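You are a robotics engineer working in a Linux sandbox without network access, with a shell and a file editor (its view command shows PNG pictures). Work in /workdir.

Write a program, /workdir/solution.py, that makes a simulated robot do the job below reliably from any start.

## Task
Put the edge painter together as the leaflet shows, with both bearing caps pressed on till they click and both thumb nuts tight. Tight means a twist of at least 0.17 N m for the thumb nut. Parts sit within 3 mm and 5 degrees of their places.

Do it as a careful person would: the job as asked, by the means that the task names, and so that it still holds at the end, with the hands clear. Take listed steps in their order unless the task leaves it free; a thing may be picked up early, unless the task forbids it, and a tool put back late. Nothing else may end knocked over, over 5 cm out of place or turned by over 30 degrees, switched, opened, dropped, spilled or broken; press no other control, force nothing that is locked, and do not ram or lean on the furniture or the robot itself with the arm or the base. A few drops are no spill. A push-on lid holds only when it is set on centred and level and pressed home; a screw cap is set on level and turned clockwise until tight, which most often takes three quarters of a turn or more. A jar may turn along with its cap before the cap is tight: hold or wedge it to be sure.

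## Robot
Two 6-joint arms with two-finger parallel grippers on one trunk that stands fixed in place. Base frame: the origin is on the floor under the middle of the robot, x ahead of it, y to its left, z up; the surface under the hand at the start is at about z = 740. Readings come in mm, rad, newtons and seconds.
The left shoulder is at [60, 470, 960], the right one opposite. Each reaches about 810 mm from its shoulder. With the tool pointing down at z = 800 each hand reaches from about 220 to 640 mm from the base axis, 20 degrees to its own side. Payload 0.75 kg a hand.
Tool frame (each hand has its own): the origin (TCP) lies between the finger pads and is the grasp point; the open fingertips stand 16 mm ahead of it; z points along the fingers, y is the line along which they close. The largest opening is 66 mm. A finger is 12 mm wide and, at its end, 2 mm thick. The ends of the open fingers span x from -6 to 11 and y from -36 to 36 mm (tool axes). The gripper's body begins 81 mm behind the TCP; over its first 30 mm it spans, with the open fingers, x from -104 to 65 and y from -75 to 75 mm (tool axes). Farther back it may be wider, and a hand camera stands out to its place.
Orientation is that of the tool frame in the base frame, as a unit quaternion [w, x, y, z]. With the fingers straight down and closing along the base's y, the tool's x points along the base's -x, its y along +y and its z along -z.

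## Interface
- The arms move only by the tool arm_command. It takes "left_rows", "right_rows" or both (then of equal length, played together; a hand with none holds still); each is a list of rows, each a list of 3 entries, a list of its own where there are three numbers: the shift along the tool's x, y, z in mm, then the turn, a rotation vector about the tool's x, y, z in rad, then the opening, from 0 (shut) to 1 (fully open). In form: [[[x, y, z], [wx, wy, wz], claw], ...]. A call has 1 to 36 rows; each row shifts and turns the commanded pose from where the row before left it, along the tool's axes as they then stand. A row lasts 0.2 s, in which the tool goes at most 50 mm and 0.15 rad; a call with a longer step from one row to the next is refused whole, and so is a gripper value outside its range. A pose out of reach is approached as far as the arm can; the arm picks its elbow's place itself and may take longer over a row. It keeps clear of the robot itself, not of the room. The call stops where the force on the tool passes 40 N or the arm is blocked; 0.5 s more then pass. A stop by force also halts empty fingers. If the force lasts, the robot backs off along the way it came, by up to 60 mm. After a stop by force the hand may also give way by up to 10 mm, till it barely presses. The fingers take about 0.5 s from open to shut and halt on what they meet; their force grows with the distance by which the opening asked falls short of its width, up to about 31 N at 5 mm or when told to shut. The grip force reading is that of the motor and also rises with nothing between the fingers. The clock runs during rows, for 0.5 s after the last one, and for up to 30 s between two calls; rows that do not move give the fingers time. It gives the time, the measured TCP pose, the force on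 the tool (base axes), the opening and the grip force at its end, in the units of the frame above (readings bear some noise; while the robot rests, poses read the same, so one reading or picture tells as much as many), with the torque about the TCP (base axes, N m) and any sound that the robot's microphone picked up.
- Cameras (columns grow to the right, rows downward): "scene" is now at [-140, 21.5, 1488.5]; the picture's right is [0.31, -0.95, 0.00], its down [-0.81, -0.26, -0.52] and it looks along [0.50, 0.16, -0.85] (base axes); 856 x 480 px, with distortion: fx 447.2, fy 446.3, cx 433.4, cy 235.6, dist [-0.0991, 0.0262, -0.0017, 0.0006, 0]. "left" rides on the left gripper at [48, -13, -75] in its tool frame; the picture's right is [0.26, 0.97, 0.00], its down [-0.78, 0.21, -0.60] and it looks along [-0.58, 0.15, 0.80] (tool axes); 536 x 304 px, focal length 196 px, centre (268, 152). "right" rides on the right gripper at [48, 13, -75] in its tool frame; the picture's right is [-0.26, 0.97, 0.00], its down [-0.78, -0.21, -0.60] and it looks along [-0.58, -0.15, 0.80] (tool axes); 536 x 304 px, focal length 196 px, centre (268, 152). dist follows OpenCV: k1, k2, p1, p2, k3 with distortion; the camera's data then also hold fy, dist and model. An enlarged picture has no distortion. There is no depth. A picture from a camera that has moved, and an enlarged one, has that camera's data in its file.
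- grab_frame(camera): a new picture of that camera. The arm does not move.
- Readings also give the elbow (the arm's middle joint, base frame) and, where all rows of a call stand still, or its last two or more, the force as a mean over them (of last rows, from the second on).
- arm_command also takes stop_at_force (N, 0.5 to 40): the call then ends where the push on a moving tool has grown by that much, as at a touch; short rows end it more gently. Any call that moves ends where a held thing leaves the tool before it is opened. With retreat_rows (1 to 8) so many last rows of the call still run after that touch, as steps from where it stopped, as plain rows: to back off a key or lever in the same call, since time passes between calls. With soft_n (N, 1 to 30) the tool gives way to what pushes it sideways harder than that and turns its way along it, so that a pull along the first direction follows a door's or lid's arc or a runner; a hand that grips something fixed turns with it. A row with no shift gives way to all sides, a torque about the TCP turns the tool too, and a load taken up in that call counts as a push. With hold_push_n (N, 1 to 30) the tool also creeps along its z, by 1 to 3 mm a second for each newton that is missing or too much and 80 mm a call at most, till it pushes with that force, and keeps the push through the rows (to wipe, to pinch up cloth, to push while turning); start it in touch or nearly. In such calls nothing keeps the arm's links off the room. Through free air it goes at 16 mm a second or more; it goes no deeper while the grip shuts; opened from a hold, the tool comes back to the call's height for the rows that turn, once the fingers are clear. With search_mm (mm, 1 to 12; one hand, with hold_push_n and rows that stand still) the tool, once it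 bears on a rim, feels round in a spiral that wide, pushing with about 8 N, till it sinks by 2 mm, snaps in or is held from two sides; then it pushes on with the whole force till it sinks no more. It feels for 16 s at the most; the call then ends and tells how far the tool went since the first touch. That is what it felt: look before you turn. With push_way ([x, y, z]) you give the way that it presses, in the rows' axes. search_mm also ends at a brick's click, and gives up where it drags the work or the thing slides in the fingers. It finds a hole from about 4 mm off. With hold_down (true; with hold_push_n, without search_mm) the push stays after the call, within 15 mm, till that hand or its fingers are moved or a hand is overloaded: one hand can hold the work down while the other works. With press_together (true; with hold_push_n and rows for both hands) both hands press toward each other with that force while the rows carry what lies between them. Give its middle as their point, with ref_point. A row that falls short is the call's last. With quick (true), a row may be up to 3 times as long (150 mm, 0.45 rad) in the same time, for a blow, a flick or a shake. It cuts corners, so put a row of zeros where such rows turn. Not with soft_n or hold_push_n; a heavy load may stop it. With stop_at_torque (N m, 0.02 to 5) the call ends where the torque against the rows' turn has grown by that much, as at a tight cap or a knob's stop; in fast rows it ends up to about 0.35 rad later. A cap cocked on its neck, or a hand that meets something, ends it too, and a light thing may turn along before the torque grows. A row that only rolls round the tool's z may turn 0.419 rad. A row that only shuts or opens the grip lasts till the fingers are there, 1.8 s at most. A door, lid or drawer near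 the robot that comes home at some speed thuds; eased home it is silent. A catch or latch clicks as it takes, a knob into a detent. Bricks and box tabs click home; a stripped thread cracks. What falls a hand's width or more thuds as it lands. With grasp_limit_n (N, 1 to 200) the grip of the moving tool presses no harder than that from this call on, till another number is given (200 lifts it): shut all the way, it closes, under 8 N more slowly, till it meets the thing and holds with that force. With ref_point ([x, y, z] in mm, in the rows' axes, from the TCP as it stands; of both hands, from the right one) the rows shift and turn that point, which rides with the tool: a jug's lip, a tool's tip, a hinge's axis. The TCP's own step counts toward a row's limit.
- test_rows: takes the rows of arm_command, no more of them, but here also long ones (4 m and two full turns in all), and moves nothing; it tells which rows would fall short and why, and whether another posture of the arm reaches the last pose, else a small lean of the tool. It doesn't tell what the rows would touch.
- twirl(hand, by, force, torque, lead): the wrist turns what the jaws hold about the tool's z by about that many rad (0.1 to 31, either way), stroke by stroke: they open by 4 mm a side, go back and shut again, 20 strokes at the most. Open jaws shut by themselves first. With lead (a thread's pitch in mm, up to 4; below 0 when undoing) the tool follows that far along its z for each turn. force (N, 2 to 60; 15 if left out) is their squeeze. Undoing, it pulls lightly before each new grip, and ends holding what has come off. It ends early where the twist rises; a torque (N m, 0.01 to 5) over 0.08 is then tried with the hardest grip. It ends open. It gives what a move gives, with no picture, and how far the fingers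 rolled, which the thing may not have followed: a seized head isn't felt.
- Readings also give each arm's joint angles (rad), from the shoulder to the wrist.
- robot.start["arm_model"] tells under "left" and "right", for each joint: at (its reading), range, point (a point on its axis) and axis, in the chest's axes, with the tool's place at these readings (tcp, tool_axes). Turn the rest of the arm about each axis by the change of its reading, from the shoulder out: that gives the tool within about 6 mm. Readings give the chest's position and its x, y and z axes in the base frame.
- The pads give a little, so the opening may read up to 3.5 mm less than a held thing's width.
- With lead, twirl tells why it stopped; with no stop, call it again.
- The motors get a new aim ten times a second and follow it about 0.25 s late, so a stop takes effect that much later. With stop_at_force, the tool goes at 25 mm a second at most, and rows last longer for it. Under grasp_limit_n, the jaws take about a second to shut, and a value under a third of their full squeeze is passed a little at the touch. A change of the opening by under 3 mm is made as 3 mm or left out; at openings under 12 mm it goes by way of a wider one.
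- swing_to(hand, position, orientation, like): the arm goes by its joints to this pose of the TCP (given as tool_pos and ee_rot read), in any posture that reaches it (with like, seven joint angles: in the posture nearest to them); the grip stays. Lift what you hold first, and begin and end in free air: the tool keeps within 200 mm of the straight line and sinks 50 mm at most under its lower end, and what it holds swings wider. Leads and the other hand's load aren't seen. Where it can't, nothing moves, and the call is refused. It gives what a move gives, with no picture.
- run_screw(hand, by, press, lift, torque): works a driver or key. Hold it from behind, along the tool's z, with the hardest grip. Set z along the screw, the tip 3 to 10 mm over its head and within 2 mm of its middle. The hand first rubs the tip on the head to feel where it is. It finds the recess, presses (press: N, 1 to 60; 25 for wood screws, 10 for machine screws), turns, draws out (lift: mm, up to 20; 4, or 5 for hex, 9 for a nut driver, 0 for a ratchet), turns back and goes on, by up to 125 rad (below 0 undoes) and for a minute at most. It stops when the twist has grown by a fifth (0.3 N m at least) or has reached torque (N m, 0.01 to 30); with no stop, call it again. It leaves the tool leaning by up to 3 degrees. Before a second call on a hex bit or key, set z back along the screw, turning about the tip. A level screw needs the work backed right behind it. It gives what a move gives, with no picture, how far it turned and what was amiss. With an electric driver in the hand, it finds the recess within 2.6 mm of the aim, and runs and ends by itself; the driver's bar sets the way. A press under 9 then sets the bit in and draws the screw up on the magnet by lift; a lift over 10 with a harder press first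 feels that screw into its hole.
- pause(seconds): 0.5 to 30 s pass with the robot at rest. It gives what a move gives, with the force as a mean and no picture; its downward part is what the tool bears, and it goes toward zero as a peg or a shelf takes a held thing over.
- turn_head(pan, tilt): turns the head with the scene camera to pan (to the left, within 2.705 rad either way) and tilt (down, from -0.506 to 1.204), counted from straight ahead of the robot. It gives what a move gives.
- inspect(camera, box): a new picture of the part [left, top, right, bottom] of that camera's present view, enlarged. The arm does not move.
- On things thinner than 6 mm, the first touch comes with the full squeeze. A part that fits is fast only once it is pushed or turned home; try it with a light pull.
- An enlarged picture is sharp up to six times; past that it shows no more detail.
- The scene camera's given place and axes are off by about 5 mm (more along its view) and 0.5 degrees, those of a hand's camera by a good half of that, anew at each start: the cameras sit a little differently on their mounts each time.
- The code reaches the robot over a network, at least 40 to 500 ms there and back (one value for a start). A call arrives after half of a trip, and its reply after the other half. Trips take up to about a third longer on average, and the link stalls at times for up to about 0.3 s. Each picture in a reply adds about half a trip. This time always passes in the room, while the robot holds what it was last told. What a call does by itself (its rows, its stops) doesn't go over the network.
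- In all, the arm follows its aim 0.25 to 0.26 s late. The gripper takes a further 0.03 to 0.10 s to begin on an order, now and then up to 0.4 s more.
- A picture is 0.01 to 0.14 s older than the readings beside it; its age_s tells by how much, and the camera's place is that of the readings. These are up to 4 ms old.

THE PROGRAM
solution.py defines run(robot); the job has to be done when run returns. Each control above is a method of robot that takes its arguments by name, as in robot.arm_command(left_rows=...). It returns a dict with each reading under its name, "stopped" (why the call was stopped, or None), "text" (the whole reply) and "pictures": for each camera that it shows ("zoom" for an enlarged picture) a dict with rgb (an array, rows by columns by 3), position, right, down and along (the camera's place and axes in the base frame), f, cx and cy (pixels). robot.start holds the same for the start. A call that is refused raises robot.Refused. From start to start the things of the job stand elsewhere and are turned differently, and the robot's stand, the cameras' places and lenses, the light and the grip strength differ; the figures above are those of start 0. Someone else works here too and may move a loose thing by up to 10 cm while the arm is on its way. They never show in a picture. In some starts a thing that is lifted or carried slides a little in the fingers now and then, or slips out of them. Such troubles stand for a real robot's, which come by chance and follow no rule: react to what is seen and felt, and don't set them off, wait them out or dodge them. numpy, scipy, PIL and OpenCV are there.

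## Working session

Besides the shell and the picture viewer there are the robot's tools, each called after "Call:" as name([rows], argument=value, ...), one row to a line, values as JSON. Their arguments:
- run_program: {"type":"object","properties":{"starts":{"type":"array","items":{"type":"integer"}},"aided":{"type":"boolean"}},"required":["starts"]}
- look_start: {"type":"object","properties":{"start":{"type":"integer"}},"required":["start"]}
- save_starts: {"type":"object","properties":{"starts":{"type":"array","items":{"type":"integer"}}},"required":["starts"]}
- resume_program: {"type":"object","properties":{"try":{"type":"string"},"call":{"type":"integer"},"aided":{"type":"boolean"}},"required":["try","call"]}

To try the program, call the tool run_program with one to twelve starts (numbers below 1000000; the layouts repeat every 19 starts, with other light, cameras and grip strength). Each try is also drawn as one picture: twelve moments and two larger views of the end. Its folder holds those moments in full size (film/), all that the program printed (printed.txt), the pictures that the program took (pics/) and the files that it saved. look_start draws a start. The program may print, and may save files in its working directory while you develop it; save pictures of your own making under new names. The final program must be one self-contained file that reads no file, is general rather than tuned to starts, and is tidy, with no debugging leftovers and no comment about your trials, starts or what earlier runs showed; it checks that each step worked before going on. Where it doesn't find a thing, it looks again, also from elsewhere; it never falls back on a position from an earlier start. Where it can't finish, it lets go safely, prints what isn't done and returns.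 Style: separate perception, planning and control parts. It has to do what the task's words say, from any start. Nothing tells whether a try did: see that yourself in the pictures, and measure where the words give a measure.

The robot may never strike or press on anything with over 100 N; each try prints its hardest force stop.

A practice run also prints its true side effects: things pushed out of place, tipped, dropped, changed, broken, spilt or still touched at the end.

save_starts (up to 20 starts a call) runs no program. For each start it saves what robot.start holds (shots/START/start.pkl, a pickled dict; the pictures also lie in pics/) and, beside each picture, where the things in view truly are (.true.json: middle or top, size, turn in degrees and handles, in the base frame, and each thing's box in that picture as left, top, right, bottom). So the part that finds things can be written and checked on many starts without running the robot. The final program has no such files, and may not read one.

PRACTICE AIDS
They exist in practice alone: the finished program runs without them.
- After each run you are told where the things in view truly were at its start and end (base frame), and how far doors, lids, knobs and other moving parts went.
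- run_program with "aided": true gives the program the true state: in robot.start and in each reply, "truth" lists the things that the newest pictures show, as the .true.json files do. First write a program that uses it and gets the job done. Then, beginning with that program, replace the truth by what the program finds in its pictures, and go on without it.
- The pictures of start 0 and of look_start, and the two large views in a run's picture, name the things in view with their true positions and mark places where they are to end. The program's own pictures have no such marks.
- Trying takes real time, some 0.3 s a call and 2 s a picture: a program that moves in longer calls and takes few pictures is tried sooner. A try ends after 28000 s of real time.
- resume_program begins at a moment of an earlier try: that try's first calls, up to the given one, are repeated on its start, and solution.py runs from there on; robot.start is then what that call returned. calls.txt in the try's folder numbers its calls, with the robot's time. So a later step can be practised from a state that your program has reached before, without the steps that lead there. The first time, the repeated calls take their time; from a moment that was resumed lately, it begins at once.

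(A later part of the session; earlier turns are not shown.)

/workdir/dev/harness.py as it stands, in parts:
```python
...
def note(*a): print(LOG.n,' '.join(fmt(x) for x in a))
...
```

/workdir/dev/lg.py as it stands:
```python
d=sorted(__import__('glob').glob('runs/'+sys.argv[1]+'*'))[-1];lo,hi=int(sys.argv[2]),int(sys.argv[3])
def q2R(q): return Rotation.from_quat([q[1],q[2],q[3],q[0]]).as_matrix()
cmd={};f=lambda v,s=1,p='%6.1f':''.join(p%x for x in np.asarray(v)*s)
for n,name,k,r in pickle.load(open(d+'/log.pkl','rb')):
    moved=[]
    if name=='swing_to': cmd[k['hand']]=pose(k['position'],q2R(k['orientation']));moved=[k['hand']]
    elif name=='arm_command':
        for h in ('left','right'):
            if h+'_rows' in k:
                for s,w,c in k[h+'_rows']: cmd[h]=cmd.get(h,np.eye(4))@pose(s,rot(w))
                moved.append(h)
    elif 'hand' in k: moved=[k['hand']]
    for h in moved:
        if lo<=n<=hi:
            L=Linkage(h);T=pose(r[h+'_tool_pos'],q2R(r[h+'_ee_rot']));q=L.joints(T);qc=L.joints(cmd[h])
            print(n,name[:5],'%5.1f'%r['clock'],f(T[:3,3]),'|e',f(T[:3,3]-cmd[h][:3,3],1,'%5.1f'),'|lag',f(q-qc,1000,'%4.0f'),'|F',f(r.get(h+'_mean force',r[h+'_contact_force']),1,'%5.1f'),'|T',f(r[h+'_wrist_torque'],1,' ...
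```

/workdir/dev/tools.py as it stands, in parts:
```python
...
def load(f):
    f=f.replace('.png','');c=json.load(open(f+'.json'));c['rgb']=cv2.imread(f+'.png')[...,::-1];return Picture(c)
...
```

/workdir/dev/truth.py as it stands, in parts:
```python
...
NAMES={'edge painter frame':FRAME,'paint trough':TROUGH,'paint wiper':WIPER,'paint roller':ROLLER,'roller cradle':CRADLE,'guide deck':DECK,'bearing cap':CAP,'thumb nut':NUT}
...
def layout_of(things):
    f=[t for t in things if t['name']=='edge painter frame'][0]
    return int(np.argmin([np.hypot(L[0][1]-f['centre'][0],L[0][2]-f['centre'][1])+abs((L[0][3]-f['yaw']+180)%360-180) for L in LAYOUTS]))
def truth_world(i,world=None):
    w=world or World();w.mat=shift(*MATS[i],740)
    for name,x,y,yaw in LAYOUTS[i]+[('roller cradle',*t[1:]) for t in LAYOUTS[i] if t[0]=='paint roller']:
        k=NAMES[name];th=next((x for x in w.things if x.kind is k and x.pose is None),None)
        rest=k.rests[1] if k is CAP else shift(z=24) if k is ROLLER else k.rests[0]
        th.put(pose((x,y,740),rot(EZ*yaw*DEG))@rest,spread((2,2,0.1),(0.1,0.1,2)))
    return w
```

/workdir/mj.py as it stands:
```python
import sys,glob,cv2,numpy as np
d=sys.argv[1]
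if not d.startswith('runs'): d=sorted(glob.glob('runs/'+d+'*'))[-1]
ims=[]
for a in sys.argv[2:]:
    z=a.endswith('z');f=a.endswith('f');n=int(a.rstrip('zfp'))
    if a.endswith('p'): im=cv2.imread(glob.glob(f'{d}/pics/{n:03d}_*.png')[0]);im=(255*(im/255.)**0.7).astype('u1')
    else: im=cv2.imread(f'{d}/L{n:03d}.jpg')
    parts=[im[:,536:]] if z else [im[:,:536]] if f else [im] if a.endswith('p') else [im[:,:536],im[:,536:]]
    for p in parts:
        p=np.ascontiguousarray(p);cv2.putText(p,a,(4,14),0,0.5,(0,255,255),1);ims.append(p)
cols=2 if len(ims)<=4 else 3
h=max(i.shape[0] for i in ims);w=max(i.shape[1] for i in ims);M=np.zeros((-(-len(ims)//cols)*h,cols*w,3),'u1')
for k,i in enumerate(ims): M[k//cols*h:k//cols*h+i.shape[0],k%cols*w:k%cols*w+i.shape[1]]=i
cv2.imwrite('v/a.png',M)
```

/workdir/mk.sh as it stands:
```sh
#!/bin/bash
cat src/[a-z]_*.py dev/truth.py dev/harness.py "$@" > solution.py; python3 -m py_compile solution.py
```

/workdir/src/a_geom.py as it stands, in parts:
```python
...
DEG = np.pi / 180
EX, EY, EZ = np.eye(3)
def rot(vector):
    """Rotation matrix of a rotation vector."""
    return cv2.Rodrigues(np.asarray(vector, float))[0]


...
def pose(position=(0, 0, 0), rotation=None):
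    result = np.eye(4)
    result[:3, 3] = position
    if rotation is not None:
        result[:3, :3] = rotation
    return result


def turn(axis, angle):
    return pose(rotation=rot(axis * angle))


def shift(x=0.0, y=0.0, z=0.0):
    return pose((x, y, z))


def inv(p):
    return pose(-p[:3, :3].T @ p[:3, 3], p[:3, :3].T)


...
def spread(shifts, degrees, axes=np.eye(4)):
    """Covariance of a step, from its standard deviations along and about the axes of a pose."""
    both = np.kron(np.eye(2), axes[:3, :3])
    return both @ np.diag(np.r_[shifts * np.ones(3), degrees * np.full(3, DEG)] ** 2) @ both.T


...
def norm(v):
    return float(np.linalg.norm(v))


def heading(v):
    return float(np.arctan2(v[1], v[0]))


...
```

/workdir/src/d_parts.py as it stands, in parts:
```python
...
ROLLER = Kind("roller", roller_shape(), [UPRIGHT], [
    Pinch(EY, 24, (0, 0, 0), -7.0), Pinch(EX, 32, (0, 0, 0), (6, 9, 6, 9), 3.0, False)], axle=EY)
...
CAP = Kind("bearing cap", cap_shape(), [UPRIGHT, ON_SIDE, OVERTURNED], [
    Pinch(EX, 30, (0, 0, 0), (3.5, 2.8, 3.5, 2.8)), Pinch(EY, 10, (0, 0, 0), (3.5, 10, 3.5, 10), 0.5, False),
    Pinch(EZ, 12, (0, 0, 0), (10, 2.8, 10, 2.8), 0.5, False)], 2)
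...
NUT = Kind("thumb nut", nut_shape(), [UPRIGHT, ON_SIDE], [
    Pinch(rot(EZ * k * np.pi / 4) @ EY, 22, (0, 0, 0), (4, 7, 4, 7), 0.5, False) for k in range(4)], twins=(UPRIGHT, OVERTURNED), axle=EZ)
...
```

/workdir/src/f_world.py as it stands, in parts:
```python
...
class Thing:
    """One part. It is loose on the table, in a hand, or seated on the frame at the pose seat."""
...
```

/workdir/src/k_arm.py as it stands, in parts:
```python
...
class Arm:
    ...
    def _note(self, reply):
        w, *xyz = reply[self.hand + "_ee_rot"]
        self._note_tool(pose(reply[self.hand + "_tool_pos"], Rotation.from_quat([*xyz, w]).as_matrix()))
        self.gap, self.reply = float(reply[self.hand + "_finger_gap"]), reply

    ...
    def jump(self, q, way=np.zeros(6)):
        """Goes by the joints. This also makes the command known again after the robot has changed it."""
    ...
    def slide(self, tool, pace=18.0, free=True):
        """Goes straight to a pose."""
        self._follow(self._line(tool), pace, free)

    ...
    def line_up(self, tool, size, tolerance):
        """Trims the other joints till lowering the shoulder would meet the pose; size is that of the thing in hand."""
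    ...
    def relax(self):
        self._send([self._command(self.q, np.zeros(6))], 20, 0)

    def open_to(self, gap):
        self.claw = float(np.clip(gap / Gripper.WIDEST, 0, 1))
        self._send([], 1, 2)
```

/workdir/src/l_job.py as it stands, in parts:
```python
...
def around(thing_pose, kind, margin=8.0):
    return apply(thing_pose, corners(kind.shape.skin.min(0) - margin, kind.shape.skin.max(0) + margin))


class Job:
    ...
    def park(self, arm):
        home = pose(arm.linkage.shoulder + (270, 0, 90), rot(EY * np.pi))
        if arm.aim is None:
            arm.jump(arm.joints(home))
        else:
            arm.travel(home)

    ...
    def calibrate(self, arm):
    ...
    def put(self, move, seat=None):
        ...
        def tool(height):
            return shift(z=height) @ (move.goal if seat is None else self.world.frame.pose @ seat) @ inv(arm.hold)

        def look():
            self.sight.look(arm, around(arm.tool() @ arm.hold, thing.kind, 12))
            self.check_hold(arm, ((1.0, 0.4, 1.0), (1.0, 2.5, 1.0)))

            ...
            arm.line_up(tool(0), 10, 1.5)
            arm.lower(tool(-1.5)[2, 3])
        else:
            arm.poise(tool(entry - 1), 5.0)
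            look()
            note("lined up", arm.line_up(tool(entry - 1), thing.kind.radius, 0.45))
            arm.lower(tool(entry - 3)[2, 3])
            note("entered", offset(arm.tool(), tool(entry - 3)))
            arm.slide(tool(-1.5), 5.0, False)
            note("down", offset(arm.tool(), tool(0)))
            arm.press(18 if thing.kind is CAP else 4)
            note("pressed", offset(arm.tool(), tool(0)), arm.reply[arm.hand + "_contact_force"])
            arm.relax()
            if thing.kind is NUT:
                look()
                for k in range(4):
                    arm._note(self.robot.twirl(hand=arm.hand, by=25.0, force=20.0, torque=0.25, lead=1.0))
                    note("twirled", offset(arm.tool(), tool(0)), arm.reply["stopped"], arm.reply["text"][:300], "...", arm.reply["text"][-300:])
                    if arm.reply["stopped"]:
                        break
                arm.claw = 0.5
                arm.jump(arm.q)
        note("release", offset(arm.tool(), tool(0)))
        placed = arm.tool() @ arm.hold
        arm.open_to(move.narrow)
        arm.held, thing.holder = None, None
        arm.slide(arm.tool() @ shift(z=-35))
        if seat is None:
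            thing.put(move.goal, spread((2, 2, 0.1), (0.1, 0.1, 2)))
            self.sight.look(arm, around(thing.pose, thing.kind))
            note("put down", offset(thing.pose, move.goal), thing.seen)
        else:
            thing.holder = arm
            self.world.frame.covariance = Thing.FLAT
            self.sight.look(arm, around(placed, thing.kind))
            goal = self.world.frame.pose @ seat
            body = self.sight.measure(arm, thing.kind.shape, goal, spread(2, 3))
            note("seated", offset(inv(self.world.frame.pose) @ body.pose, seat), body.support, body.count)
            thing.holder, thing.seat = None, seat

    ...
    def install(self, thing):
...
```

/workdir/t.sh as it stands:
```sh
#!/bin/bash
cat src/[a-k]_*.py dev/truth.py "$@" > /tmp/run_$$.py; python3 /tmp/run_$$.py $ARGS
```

```bash
cd /workdir && awk '$1>=195' runs/018_start1/printed.txt | grep -v ' look ' | cut -c1-170 | head -150
```

```text
197 at grip [1.9 -1.1 -0.6 | -0.7 -1.1 -0.1]
198 shut 28.90 33.40
200 hold bearing cap [1.4 1.6 -0.7 | -0.3 -0.0 0.7] 0.79 284
205 hold bearing cap [0.1 0.1 0.5 | -0.1 -0.2 -0.0] 0.80 280
208 release [0.8 -0.5 0.1 | 0.1 -0.2 -0.2]
213 put down [0.8 -1.0 -0.1 | -0.0 -0.0 -0.2] True
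225 at grip [0.5 -0.8 0.5 | 0.1 -0.1 -0.3]
226 shut 28.90 32.40
228 hold bearing cap [-0.1 0.1 2.5 | -0.1 -0.6 -0.0] 0.84 192
234 hold bearing cap [0.6 -0.0 -1.5 | -0.2 0.2 -0.1] 0.81 192
237 hold bearing cap [0.5 -0.1 -0.3 | 0.1 0.1 0.2] 0.84 196
240 lined up 0.39
242 entered [-1.2 -0.7 0.9 | 0.1 0.2 0.3]
243 down [0.1 1.0 1.4 | 0.5 -0.1 -0.1]
244 EXTRA arm_command None {'heard': 'snap'}
244 pressed [0.1 1.2 -1.6 | 0.6 0.1 -0.6] [0.1, 2.8, 17.0]
245 release [0.2 1.1 -1.5 | 0.4 0.2 -0.5]
249 seated [-0.3 0.4 -1.0 | -1.8 -0.5 -0.0] 0.84 276
258 at grip [0.2 -0.1 -0.8 | -0.2 -0.0 -0.2]
259 shut 28.90 33.10
261 hold bearing cap [-0.1 0.2 -0.2 | -0.1 -1.5 -0.1] 0.80 196
265 hold bearing cap [-0.0 0.0 0.1 | 0.0 0.1 0.0] 0.85 196
268 release [1.0 -1.6 0.2 | -0.3 -0.2 -0.3]
272 put down [-0.1 -0.6 -0.0 | 0.1 -0.0 -0.7] True
286 at grip [1.7 -1.3 -0.4 | -1.3 -0.3 0.7]
287 shut 28.90 33.10
289 hold bearing cap [1.1 2.1 -0.2 | 1.2 -0.2 0.6] 0.69 208
293 hold bearing cap [-0.1 0.1 0.3 | -0.1 0.5 -0.0] 0.86 208
297 release [0.6 0.3 -0.0 | 0.6 0.4 0.3]
301 put down [-1.0 1.0 -0.3 | -0.0 -0.0 1.6] True
313 at grip [2.4 0.6 1.3 | 0.0 -0.8 -0.2]
314 shut 28.90 33.30
316 hold bearing cap [0.1 1.8 1.1 | -0.1 0.5 -0.1] 0.80 204
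320 hold bearing cap [-0.4 0.9 0.7 | -0.5 0.3 -0.3] 0.83 200
323 hold bearing cap [-0.1 0.3 0.3 | -0.2 0.2 -0.0] 0.84 200
326 lined up 0.16
328 entered [0.5 -0.1 3.7 | 0.6 -0.4 -0.1]
329 down [0.4 -0.6 2.5 | -0.2 -0.3 -0.1]
330 EXTRA arm_command None {'heard': 'snap'}
330 pressed [0.8 -0.9 -1.9 | -0.3 -0.5 -0.3] [7.0, -7.7, 12.8]
331 release [0.4 -0.5 -1.3 | -0.1 -0.4 -0.3]
335 seated [-0.5 1.1 -0.2 | -0.7 0.4 -0.4] 0.82 276
345 at grip [-0.1 1.4 0.4 | 0.4 -0.3 -0.1]
346 shut 33.30 32.90
348 hold deck [-0.4 0.4 -0.2 | 0.2 -0.1 -0.0] 0.81 409
353 hold deck [0.0 0.1 0.0 | 0.0 0.0 -0.1] 0.81 406
356 release [-0.2 1.5 -0.4 | 0.4 -0.1 -0.1]
361 put down [-1.7 1.9 -0.0 | -0.0 -0.0 -0.1] True
374 at grip [0.7 0.8 0.4 | 0.5 -0.3 -0.1]
375 shut 33.30 32.70
377 hold deck [1.0 -0.5 -0.0 | -0.2 0.1 0.0] 0.83 484
382 hold deck [0.1 -0.2 -0.5 | -0.1 0.3 -0.2] 0.81 476
386 hold deck [0.1 0.0 0.1 | 0.1 -0.0 0.1] 0.82 484
389 lined up 0.49
391 entered [-0.9 0.7 1.6 | -0.7 -0.8 0.1]
392 down [-0.8 0.1 0.6 | -0.4 -0.2 -0.1]
393 pressed [-0.8 -0.0 0.7 | -0.4 -0.3 -0.1] [1.8, -1.8, 3.5]
394 release [-0.7 -0.0 0.8 | -0.4 -0.3 -0.1]
398 seated [4.3 0.4 0.7 | -0.2 -0.4 -0.5] 0.84 528
411 at grip [1.6 -0.1 0.4 | 0.2 -0.1 -0.5]
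412 shut 20.40 33.20
414 hold thumb nut [0.3 1.0 -0.5 | -1.0 -2.3 -0.0] 0.79 228
418 hold thumb nut [0.0 0.1 -0.1 | 0.3 -0.8 0.0] 0.81 232
421 hold thumb nut [-0.2 -0.2 0.3 | 0.6 0.3 0.0] 0.80 227
423 lined up 0.49
425 entered [0.2 -0.4 2.7 | -0.0 -0.1 0.3]
426 down [2.2 -0.9 6.2 | -0.3 -0.4 0.4]
427 pressed [2.1 -0.7 6.5 | -0.2 -0.4 0.4] [-0.3, -0.3, -1.3]
430 hold thumb nut [0.1 0.1 -0.4 | 0.1 -3.0 0.0] 0.78 226
431 EXTRA twirl None {'fingers rolled': 12.915, 'strokes': 5}
431 twirled [-4.4 5.7 10.3 | 2.1 2.3 -17.9] None clock: 592.6 ; left_tool_pos: [322.7, 79.3, 823.6] ; left_ee_rot: [0.025, 0.978, -0.204, 0.028] ; left_contact_force: [0.
432 EXTRA twirl the grip shut on nothing {'fingers rolled': 4.189, 'strokes': 4}
432 twirled [-10.2 -8.2 0.6 | 8.8 -1.4 -106.0] the grip shut on nothing clock: 663.5 ; left_tool_pos: [317.1, 65.7, 814.1] ; left_ee_rot: [-0.005, -0.559, 0.828, -0.051] 
433 release [-10.3 -8.0 0.7 | 8.8 -1.4 -106.0]
437 seated [-0.4 2.3 6.6 | -3.0 -0.9 -1.9] 0.78 331
450 at grip [0.8 3.1 0.5 | 0.1 -0.9 0.0]
451 shut 20.70 33.30
453 hold thumb nut [1.2 -3.4 -0.8 | 1.0 -0.7 -0.4] 0.71 252
457 hold thumb nut [0.0 -0.3 0.7 | -1.1 -1.9 0.2] 0.80 250
461 release [2.1 -0.1 -0.3 | 0.0 0.4 0.6]
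465 put down [0.5 -0.5 0.0 | 0.1 0.0 -1.5] True
475 at grip [-0.2 -0.3 -0.1 | 0.1 -0.3 -0.3]
476 shut 20.70 33.10
478 hold thumb nut [1.0 0.1 -0.3 | -1.0 -2.1 -0.0] 0.77 234
483 hold thumb nut [-0.0 -0.0 -0.0 | -0.1 0.4 -0.0] 0.80 236
486 hold thumb nut [0.1 -0.1 -0.2 | -0.4 -0.2 -0.0] 0.80 238
487 lined up 0.24
489 entered [0.7 -0.4 2.1 | 0.5 -0.5 0.1]
490 down [0.6 -0.6 6.3 | -0.4 -0.5 -0.2]
491 pressed [0.4 -0.5 6.6 | -0.4 -0.5 -0.2] [-1.9, 1.9, 4.2]
494 hold thumb nut [0.0 -0.0 -0.1 | -1.5 -1.3 0.0] 0.78 252
495 EXTRA twirl None {'fingers rolled': 13.265, 'strokes': 5}
495 twirled [-8.5 0.3 -0.0 | 1.1 7.9 140.9] None clock: 819.9 ; left_tool_pos: [450.0, 114.7, 813.6] ; left_ee_rot: [0.051, 0.998, -0.037, 0.003] ; left_contact_force: [0
496 EXTRA twirl the twist at the wrist rose to the torque asked for {'fingers rolled': 0.0, 'strokes': 2}
496 twirled [-5.0 -8.3 -17.5 | 2.0 -11.6 -153.4] the twist at the wrist rose to the torque asked for clock: 878.5 ; left_tool_pos: [453.9, 106.4, 796.3] ; left_ee_rot: [0
497 release [-4.8 -8.1 -17.4 | 2.0 -11.6 -153.4]
501 seated [0.2 -1.0 1.1 | 0.9 -4.9 0.1] 0.39 328
502 EXTRA arm_command stopped in row 4 (left hand): the arm was blocked; the commanded pose is now the measured one {'stops so far': 1, 'stopped in row 4 (left hand)': 't
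503 EXTRA swing_to None {'stops so far': 1}
Traceback (most recent call last):
  File "solution.py", line 1481, in run
    try: main(LOG)
         ~~~~^^^^^
  File "solution.py", line 1502, in main
    job.park(job.busy)
    ~~~~~~~~^^^^^^^^^^
  File "solution.py", line 1286, in park
    arm.travel(home)
    ~~~~~~~~~~^^^^^^
  File "solution.py", line 1214, in travel
    self._follow(path + [goal], 35.0 if self.held else 48.0)
    ~~~~~~~~~~~~^^^^^^^^^^^^^^^^^^^^^^^^^^^^^^^^^^^^^^^^^^^^
  File "solution.py", line 1175, in _follow
    self._send(commands, pace)
    ~~~~~~~~~~^^^^^^^^^^^^^^^^
  File "solution.py", line 1166, in _send
    raise Trouble("the arm " + reason)
<run_path>.Trouble: the arm stopped in row 4 (left hand): the arm was blocked; the commanded pose is now the measured one
```

View /workdir/runs/018_start1/film.png

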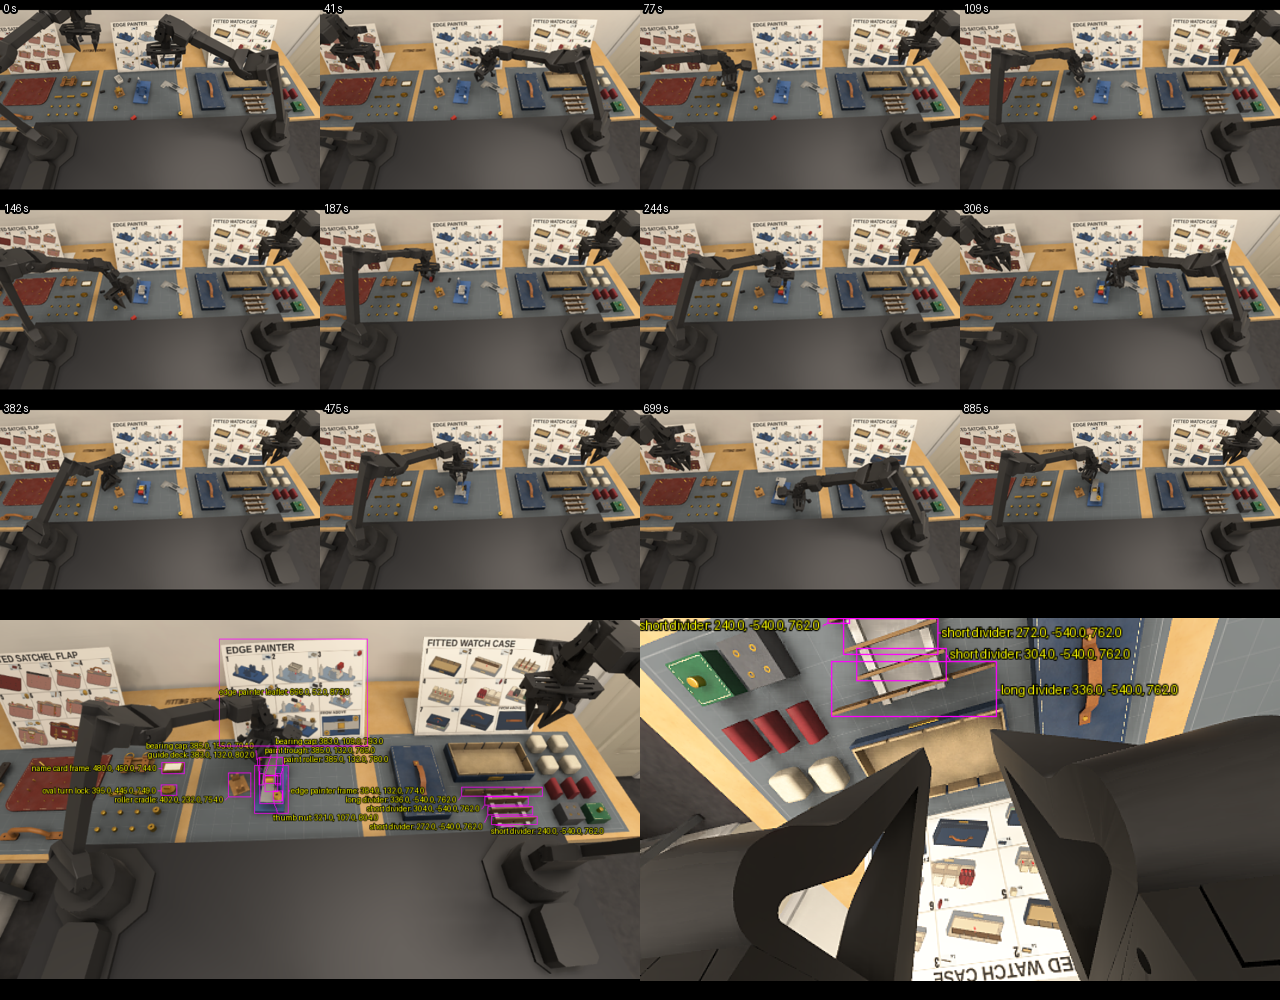

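```bash
cd /workdir && python3 - <<'E'
import pickle
for n,name,k,r in pickle.load(open('/workdir/runs/018_start1/log.pkl','rb')):
    if n>=394 and name in('inspect','twirl'):
        print(n,name,[(t['name'][:5],t['centre'],t['yaw'],t.get('tilt')) for t in r.get('truth',[]) if 'thumb' in t['name'] or 'painter frame' in t['name'] or 'deck' in t['name']])
    if n==431: print(r['text']); print([t for t in r.get('truth',[]) if 'thumb' in t['name']])
E
python3 mj.py 018 398z 421z 430z 437z 494z 501z; ARGS="018 419 433" ./t.sh dev/lg.py
```

```text
398 inspect [('edge ', [400.0, 96.0, 772.0], 173.0, 0), ('guide', [400.0, 96.0, 798.0], -7.0, 0), ('thumb', [296.0, 241.0, 747.0], -138.0, 0), ('thumb', [246.0, -114.0, 747.0], 77.0, 0)]
401 inspect [('edge ', [400.0, 96.0, 772.0], 173.0, 0), ('guide', [400.0, 96.0, 798.0], -7.0, 0), ('thumb', [296.0, 241.0, 747.0], -138.0, 0), ('thumb', [246.0, -114.0, 747.0], 77.0, 0)]
404 inspect [('edge ', [400.0, 96.0, 772.0], 173.0, 0), ('guide', [400.0, 96.0, 798.0], -7.0, 0), ('thumb', [296.0, 241.0, 747.0], -138.0, 0), ('thumb', [246.0, -114.0, 747.0], 77.0, 0)]
414 inspect [('edge ', [400.0, 96.0, 772.0], 173.0, 0), ('guide', [400.0, 96.0, 798.0], -7.0, 0), ('thumb', [296.0, 240.0, 747.0], -137.0, 0), ('thumb', [246.0, -114.0, 747.0], 77.0, 0)]
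418 inspect [('edge ', [400.0, 96.0, 772.0], 173.0, 0), ('guide', [400.0, 96.0, 798.0], -7.0, 0), ('thumb', [335.0, 76.0, 833.0], 127.0, 3), ('thumb', [246.0, -114.0, 747.0], 77.0, 0)]
421 inspect [('edge ', [400.0, 96.0, 772.0], 173.0, 0), ('guide', [400.0, 96.0, 798.0], -7.0, 0), ('thumb', [334.0, 75.0, 814.0], 126.0, 4), ('thumb', [246.0, -114.0, 747.0], 77.0, 0)]
430 inspect [('edge ', [400.0, 95.0, 772.0], 173.0, 0), ('guide', [400.0, 96.0, 798.0], -8.0, 0), ('thumb', [335.0, 75.0, 806.0], 127.0, 0), ('thumb', [246.0, -114.0, 747.0], 77.0, 0)]
431 twirl [('edge ', [398.0, 97.0, 772.0], 171.0, 0), ('guide', [398.0, 98.0, 798.0], -9.0, 0), ('thumb', [333.0, 79.0, 805.0], 110.0, 0), ('thumb', [246.0, -114.0, 747.0], 77.0, 0)]
clock: 592.6
left_tool_pos: [322.7, 79.3, 823.6]
left_ee_rot: [0.025, 0.978, -0.204, 0.028]
left_contact_force: [0.9, -1.7, -1.2]
left_mean force: [2.2, -2.92, -0.64]
left_wrist_torque: [-0.08, -0.06, -0.01]
left_finger_gap: 66.0
left_finger_force: 0.0
left_joint angles: [0.981, 0.538, 0.0, 1.613, -0.003, 0.915, -2.571]
left_elbow: [173.9, 300.2, 1187.1]
right_tool_pos: [326.9, -465.0, 1053.7]
right_ee_rot: [-0.006, -0.007, 0.999, 0.033]
right_contact_force: [0.0, -0.9, -0.2]
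right_mean force: [0.23, 0.09, 0.11]
right_wrist_torque: [-0.01, -0.01, -0.01]
right_finger_gap: 39.4
right_finger_force: 0.1
right_joint angles: [-0.03, -0.295, 0.0, 1.904, 0.065, 1.548, -0.047]
right_elbow: [30.0, -468.8, 1264.1]
chest position: [0.0, 0.1, 959.8]
chest axes: [[1.0, 0.0, 0.0], [0.0, 1.0, 0.0], [0.0, 0.0, 1.0]]
head pan, tilt: [-0.035, 1.002]
fingers rolled: 12.915
strokes: 5
[{'name': 'thumb nut', 'centre': [333.0, 79.0, 805.0], 'size': [22.0, 22.0, 14.0], 'yaw': 110.0, 'tilt': 0, 'foot_top_z': [798.0, 812.0]}, {'name': 'thumb nut', 'centre': [246.0, -114.0, 747.0], 'size': [22.0, 22.0, 14.0], 'yaw': 77.0, 'tilt': 0, 'foot_top_z': [740.0, 754.0]}]
432 twirl [('edge ', [394.0, 101.0, 772.0], 169.0, 0), ('guide', [394.0, 101.0, 798.0], -12.0, 0), ('thumb', [328.0, 86.0, 804.0], -20.0, 0), ('thumb', [246.0, -114.0, 747.0], 77.0, 0)]
437 inspect [('edge ', [394.0, 101.0, 772.0], 169.0, 0), ('guide', [394.0, 101.0, 798.0], -12.0, 0), ('thumb', [328.0, 86.0, 804.0], -20.0, 0), ('thumb', [246.0, -114.0, 747.0], 77.0, 0)]
442 inspect [('edge ', [394.0, 101.0, 772.0], 169.0, 0), ('guide', [394.0, 101.0, 798.0], -12.0, 0), ('thumb', [328.0, 86.0, 804.0], -20.0, 0), ('thumb', [246.0, -114.0, 747.0], 77.0, 0)]
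445 inspect [('edge ', [394.0, 101.0, 772.0], 169.0, 0), ('guide', [394.0, 101.0, 798.0], -12.0, 0), ('thumb', [328.0, 86.0, 804.0], -20.0, 0), ('thumb', [246.0, -114.0, 747.0], 77.0, 0)]
453 inspect [('edge ', [394.0, 101.0, 772.0], 169.0, 0), ('guide', [394.0, 101.0, 798.0], -12.0, 0), ('thumb', [328.0, 86.0, 804.0], -20.0, 0), ('thumb', [246.0, -112.0, 747.0], 76.0, 1)]
457 inspect [('edge ', [394.0, 101.0, 772.0], 169.0, 0), ('guide', [394.0, 101.0, 798.0], -12.0, 0), ('thumb', [328.0, 86.0, 804.0], -20.0, 0), ('thumb', [288.0, 14.0, 767.0], -1.0, 3)]
465 inspect [('edge ', [394.0, 101.0, 772.0], 169.0, 0), ('guide', [394.0, 101.0, 798.0], -12.0, 0), ('thumb', [328.0, 86.0, 804.0], -20.0, 0), ('thumb', [290.0, 15.0, 747.0], 0.0, 0)]
469 inspect [('edge ', [394.0, 101.0, 772.0], 169.0, 0), ('guide', [394.0, 101.0, 798.0], -12.0, 0), ('thumb', [328.0, 86.0, 804.0], -20.0, 0), ('thumb', [290.0, 15.0, 747.0], 0.0, 0)]
472 inspect [('edge ', [394.0, 101.0, 772.0], 169.0, 0), ('guide', [394.0, 101.0, 798.0], -12.0, 0), ('thumb', [328.0, 86.0, 804.0], -20.0, 0), ('thumb', [290.0, 15.0, 747.0], 0.0, 0)]
478 inspect [('edge ', [394.0, 101.0, 772.0], 169.0, 0), ('guide', [394.0, 101.0, 798.0], -12.0, 0), ('thumb', [328.0, 86.0, 804.0], -20.0, 0), ('thumb', [290.0, 15.0, 747.0], 0.0, 0)]
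483 inspect [('edge ', [394.0, 101.0, 772.0], 169.0, 0), ('guide', [394.0, 101.0, 798.0], -12.0, 0), ('thumb', [328.0, 86.0, 804.0], -20.0, 0), ('thumb', [461.0, 118.0, 832.0], 124.0, 2)]
486 inspect [('edge ', [394.0, 101.0, 772.0], 169.0, 0), ('guide', [394.0, 101.0, 798.0], -12.0, 0), ('thumb', [328.0, 86.0, 804.0], -20.0, 0), ('thumb', [461.0, 115.0, 815.0], 124.0, 2)]
494 inspect [('edge ', [394.0, 101.0, 772.0], 169.0, 0), ('guide', [394.0, 101.0, 798.0], -11.0, 0), ('thumb', [328.0, 86.0, 804.0], -20.0, 0), ('thumb', [461.0, 116.0, 806.0], 124.0, 0)]
495 twirl [('edge ', [396.0, 100.0, 772.0], 168.0, 0), ('guide', [395.0, 101.0, 798.0], -12.0, 0), ('thumb', [329.0, 86.0, 804.0], -21.0, 0), ('thumb', [462.0, 115.0, 804.0], 70.0, 0)]
496 twirl [('edge ', [393.0, 100.0, 772.0], 169.0, 0), ('guide', [392.0, 101.0, 798.0], -12.0, 0), ('thumb', [326.0, 85.0, 804.0], -20.0, 0), ('thumb', [459.0, 116.0, 804.0], 94.0, 0)]
501 inspect [('edge ', [389.0, 104.0, 779.0], 169.0, 5), ('guide', [386.0, 104.0, 806.0], -11.0, 6), ('thumb', [320.0, 88.0, 805.0], -20.0, 5), ('thumb', [452.0, 120.0, 815.0], 95.0, 5)]
419 arm_c 513.6  328.4  72.1 829.2 |e   1.5  1.4 -3.0 |lag   -5   9  -5   2   5  -9 |F   0.5 -0.9  1.6 |T   0.06  0.02  0.01 |g 20.4 
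422 arm_c 514.9  330.2  73.4 828.6 |e  -2.6  3.9-12.4 |lag    1  24   3  -3   3  -3 |F   1.2 -1.1 -1.2 |T   0.09  0.00  0.02 |g 20.4 
423 arm_c 515.7  328.9  72.2 828.6 |e  -1.7  5.0-16.4 |lag   -2  32   4  -2  -2   2 |F   1.6 -1.1 -0.6 |T  -0.08 -0.03 -0.02 |g 20.4 
424 arm_c 516.5  328.7  71.9 828.2 |e  -1.4  2.5 -7.3 |lag   -0  13   4  -0  -1   1 |F   0.5 -1.1  0.1 |T   0.05 -0.01  0.01 |g 20.4 
425 arm_c 517.6  328.0  72.7 825.5 |e  -0.8  2.0 -2.3 |lag   -1   2   6   1  -1  -5 |F  -1.5  2.7  3.8 |T  -0.07 -0.07  0.04 |g 20.4 
426 arm_c 519.0  330.2  72.3 820.0 |e   2.0 -0.4  4.6 |lag   -1  -4 -10  -5  14   6 |F  -1.5  3.0 17.0 |T   0.26  0.08  0.01 |g 20.4 
427 arm_c 520.8  330.0  72.5 820.3 |e  -1.0  2.4 -7.3 |lag   -1  15   0  -2   2  -0 |F  -0.1  0.3  0.7 |T  -0.16 -0.04  0.02 |g 20.4 
428 arm_c 521.6  330.0  72.5 820.4 |e  -2.4  4.5-14.1 |lag   -1  27   4  -0   0   0 |F   1.7 -1.7 -1.8 |T  -0.04  0.04 -0.02 |g 20.4 
431 twirl 592.6  322.7  79.3 823.6 |e  -9.7 11.3-10.9 |lag    4  -4  48  -3  -9-316 |F   2.2 -2.9 -0.6 |T  -0.08 -0.06 -0.01 |g 66.0 
432 twirl 663.5  317.1  65.7 814.1 |e -15.3 -2.3-20.4 |lag   25  22  40  12 -544437 |F  -0.3  0.6  0.1 |T  -0.06 -0.02 -0.01 |g 0.0 the grip shut on nothing
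433 swing 664.3  317.0  65.9 814.2 |e  -2.4  4.9-14.0 |lag   -1  26   5   0  -0  -2 |F  -0.1 -1.2 -0.4 |T   0.07  0.03  0.02 |g 0.0 
```

View /workdir/v/a.png

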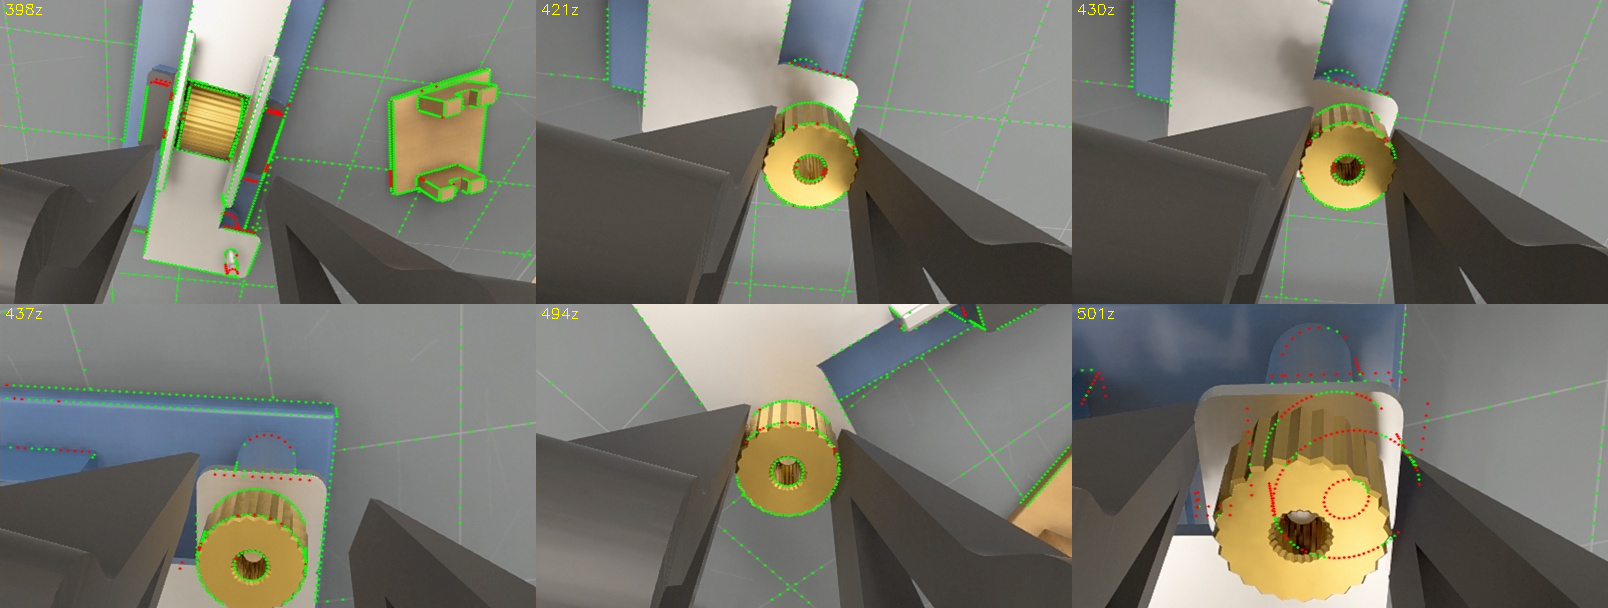

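```bash
cd /workdir && cat > dev/m3.py <<'E'
def refresh(robot,th,w):
    robot.grab_frame(camera='scene')
    c=[t for t in robot.truth if NAMES.get(t['name']) is th.kind]
    t=min(c,key=lambda t:norm(np.array(t['centre'][:2])-th.pose[:2,3]));k=th.kind
    rest=k.rests[1] if k is CAP else shift(z=24) if k is ROLLER else k.rests[0]
    th.put(pose((*t['centre'][:2],740),rot(EZ*t['yaw']*DEG))@rest,spread((2,2,0.1),(0.1,0.1,2)))
def tr(robot): return [(t['name'][:5],t['centre'],t['yaw'],t.get('tilt')) for t in robot.truth if ('thumb' in t['name'] and t['centre'][2]>760) or 'painter frame' in t['name']]
def roll(arm,angle,pace,rest=1,**o):
    n=int(abs(angle)/pace)+1
    rows=[[[0,0,0],[0,0,angle/n],arm.claw]]*n+[[[0,0,0],[0,0,0],arm.claw]]*rest
    for f in range(0,len(rows),36):
        arm._note(arm.robot.arm_command(**{arm.hand+'_rows':rows[f:f+36]},**o))
        if arm.reply['stopped']: return True
    arm.aim=arm.aim@turn(EZ,angle);return False
def screw(job,arm,seat):
    robot=job.robot;s=arm.linkage.side;h=arm.hand
    def rep(*a):
        T=inv(job.world.frame.pose@seat)@arm.tool()@shift(z=11.35)
        note(*a,'q5 %.3f'%arm.q[5],'pos',T[:3,3],'tilt',T[:2,2]/DEG,'F',arm.reply[h+'_contact_force'],'T',arm.reply[h+'_wrist_torque'],'gap',arm.gap)
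    for k in range(10):
        rep('start',k)
        stopped=roll(arm,(arm.q[5]+s*2.7)*s,0.3 if k<5 else 0.06,stop_at_torque=0.15 if k<5 else 0.08)
        rep('rolled');robot.grab_frame(camera=h);note(tr(robot))
        if stopped:
            arm.jump(arm.q);rep('resync')
            if k>=5:
                for j in range(25):
                    roll(arm,0.04,0.05,2);rep('step');
                    if j%4==0: robot.grab_frame(camera=h);note(tr(robot))
                    if arm.q[5]*s<-2.9: break
                break
        arm.open_to(31);roll(arm,(arm.q[5]-s*2.7)*s,0.4);rep('back')
        T=arm.tool();G=job.world.frame.pose@seat
        goal=pose(G[:3,3]+(0,0,11.35+max(0,6.3-0.86*k)),rot(EZ*heading(-T[:3,0]))@rot(EY*np.pi))
        arm.slide(goal,10,False) if abs(T[2,3]-goal[2,3])>2.5 else None
        note('line',arm.line_up(goal,8,1.0));arm.relax()
        arm.open_to(0)
    arm.open_to(31)
def main(robot):
    job=Job(robot);w=job.world;Job.screw=screw
    truth_world(layout_of(robot.start['truth']),w)
    for arm in job.arms: job.park(arm)
    for arm in job.arms[::-1]:
        job.calibrate(arm)
    for t in (w.deck,w.nuts[0]):
        try: job.install(t)
        except Trouble as e:
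            note('TROUBLE',e)
            if 'not where' not in str(e): raise
            job.park(job.busy);refresh(robot,t,w);job.install(t)
    job.park(job.busy)
E
python3 - <<'E'
p='/workdir/src/l_job.py';s=open(p).read()
a=s.index("                for k in range(4):\n                    arm._note(self.robot.twirl");b=s.index("        note(\"release\"")
s=s[:a]+"                self.screw(arm, seat)\n"+s[b:]
s=s.replace("arm.slide(tool(-1.5), 5.0, False)","arm.slide(tool(5.0 if thing.kind is NUT else -1.5), 5.0, False)")
s=s.replace("""            thing.holder = arm
            self.world.frame.covariance = Thing.FLAT
            self.sight.look(arm, around(placed, thing.kind))
""","""            thing.seat = seat
            self.world.frame.covariance = Thing.FLAT
            self.sight.look(arm, around(placed, thing.kind))
""")
open(p,'w').write(s)
E
./mk.sh dev/m3.py
```

```text
(no output)
```

Call:
run_program(starts=[1], aided=true)

```text
start 1: the program ran to its end; ended at 406 s after 246 calls; force stops 0; side effects: none; picture: runs/019_start1/film.png
truly, at the start (base frame, mm): edge painter frame middle [400.0, 95.0, 772.0], turned 173.0 degrees; paint trough middle [498.0, 245.0, 751.0], turned 34.0 degrees; paint roller middle [402.0, 231.0, 764.0], turned -66.0 degrees; paint wiper middle [227.0, 136.0, 751.0], turned -139.0 degrees; guide deck middle [427.0, -96.0, 748.0], turned 54.0 degrees; bearing cap middle [495.0, 179.0, 745.0], turned -14.0 degrees; bearing cap middle [413.0, 336.0, 745.0], turned -74.0 degrees; thumb nut middle [296.0, 241.0, 747.0], turned -138.0 degrees; thumb nut middle [246.0, -114.0, 747.0], turned 77.0 degrees; roller cradle middle [402.0, 231.0, 754.0], turned -66.0 degrees; oval turn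 lock middle [395.0, 445.0, 749.0], turned -90.0 degrees; name card frame middle [480.0, 450.0, 744.0], turned -90.0 degrees; case lid middle [390.0, -300.0, 767.0], turned 0.0 degrees; knurled handle nut middle [320.0, 460.0, 748.0], turned -90.0 degrees; edge painter leaflet middle [666.0, 52.0, 873.0], turned -89.0 degrees; knurled handle nut middle [265.0, 460.0, 748.0], turned -90.0 degrees
truly, at the end (base frame, mm): edge painter frame middle [399.0, 92.0, 772.0], turned 174.0 degrees; paint trough middle [498.0, 245.0, 751.0], turned 34.0 degrees; paint roller middle [402.0, 231.0, 764.0], turned -66.0 degrees; paint wiper middle [227.0, 136.0, 751.0], turned -139.0 degrees; guide deck middle [399.0, 92.0, 798.0], turned -6.0 degrees; bearing cap middle [495.0, 179.0, 745.0], turned -14.0 degrees; bearing cap middle [413.0, 336.0, 745.0], turned -74.0 degrees; thumb nut middle [334.0, 70.0, 800.0], turned 98.0 degrees; thumb nut middle [246.0, -114.0, 747.0], turned 77.0 degrees; long divider middle [336.0, -540.0, 762.0], turned -90.0 degrees; short divider middle [304.0, -540.0, 762.0], turned -90.0 degrees; knurled handle nut middle [320.0, 460.0, 748.0], turned -90.0 degrees; short divider middle [272.0, -540.0, 762.0], turned -90.0 degrees; knurled handle nut middle [265.0, 460.0, 748.0], turned -90.0 degrees; rivet cap middle [320.0, 521.0, 745.0], turned -90.0 degrees; short divider middle [240.0, -540.0, 762.0], turned -90.0 degrees
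0, 0.15] gap 20.40
219 step q5 0.721 pos [2.23 3.43 0.65] tilt [ 0.59 -0.32] F [-1.1, 0.5, 2.7] T [0.12, -0.03, 0.18] gap 20.40
220 [('edge ', [399.0, 94.0, 772.0], 173.0, 0), ('thumb', [334.0, 75.0, 800.0], 101.0, 0)]
221 step q5 0.682 pos [2.7  3.55 0.66] tilt [ 0.56 -0.38] F [-2.1, 3.1, 0.8] T [-0.24, 0.01, 0.11] gap 20.10
222 step q5 0.642 pos [2.87 3.68 0.68] tilt [ 0.77 -0.36] F [-3.0, 4.9, 2.9] T [-0.01, 0.0, 0.2] gap 20.10
223 step q5 0.605 pos [3.03 3.74 0.56] tilt [ 0.74 -0.25] F [-3.5, 5.1, 7.1] T [0.09, 0.11, 0.15] gap 20.10
224 step q5 0.558 pos [3.36 3.63 0.57] tilt [ 0.8  -0.22] F [-3.8, 5.4, 2.6] T [-0.01, -0.02, 0.19] gap 19.70
225 [('edge ', [399.0, 94.0, 772.0], 173.0, 0), ('thumb', [334.0, 74.0, 800.0], 100.0, 0)]
226 step q5 0.524 pos [3.57 3.58 0.47] tilt [ 0.76 -0.27] F [-3.4, 3.8, 6.4] T [0.05, 0.11, 0.2] gap 19.70
227 step q5 0.491 pos [3.81 3.53 0.48] tilt [ 0.8  -0.25] F [-2.6, 3.9, 4.8] T [0.03, 0.19, 0.28] gap 19.70
228 step q5 0.450 pos [3.98 3.27 0.19] tilt [ 0.76 -0.29] F [-3.2, 4.1, 6.4] T [0.05, 0.15, 0.29] gap 19.70
229 step q5 0.412 pos [4.05 3.2  0.2 ] tilt [ 0.72 -0.33] F [-4.4, 6.5, 2.1] T [0.08, 0.08, 0.28] gap 19.70
230 [('edge ', [399.0, 94.0, 772.0], 173.0, 0), ('thumb', [334.0, 74.0, 800.0], 98.0, 0)]
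231 step q5 0.372 pos [4.13 3.27 0.2 ] tilt [ 0.77 -0.31] F [-3.6, 5.6, 2.0] T [0.07, 0.08, 0.31] gap 19.70
232 step q5 0.321 pos [4.03 3.46 0.2 ] tilt [ 0.74 -0.34] F [-3.4, 5.8, 1.8] T [0.02, 0.16, 0.11] gap 19.40
233 step q5 0.279 pos [4.33 3.49 0.2 ] tilt [ 0.79 -0.31] F [-5.1, 5.6, 0.2] T [0.11, -0.05, 0.2] gap 19.40
234 step q5 0.237 pos [4.02 3.59 0.2 ] tilt [ 0.75 -0.34] F [-4.5, 5.2, 2.2] T [0.14, 0.07, 0.13] gap 19.00
235 [('edge ', [399.0, 93.0, 772.0], 174.0, 0), ('thumb', [334.0, 72.0, 800.0], 97.0, 0)]
236 step q5 0.203 pos [4.17 3.46 0.21] tilt [ 0.69 -0.37] F [-5.4, 6.1, 2.1] T [0.14, -0.05, 0.19] gap 18.70
237 step q5 0.152 pos [4.02 3.43 0.21] tilt [ 0.65 -0.39] F [-3.3, 3.0, 3.5] T [0.13, 0.08, 0.02] gap 18.40
238 step q5 0.113 pos [4.26 3.39 0.21] tilt [ 0.7  -0.36] F [-3.5, 5.4, 0.8] T [0.02, -0.05, 0.08] gap 18.00
239 step q5 0.069 pos [4.39 3.22 0.2 ] tilt [ 0.71 -0.23] F [-4.0, 5.1, -0.5] T [0.07, -0.03, 0.04] gap 17.30
240 [('edge ', [399.0, 92.0, 772.0], 174.0, 0), ('thumb', [334.0, 70.0, 800.0], 98.0, 0)]
241 release [-3.0 -0.0 1.3 | -6.5 2.1 136.2]
245 look left [-0.2 -0.1 -0.4 | -0.0 -0.0 -0.0] sup 0.77 n 2291 77 75 77 - 77 71 83 - 79 0.7s
245 seated [0.5 0.0 0.9 | 1.1 1.0 1.2] 0.79 274
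```

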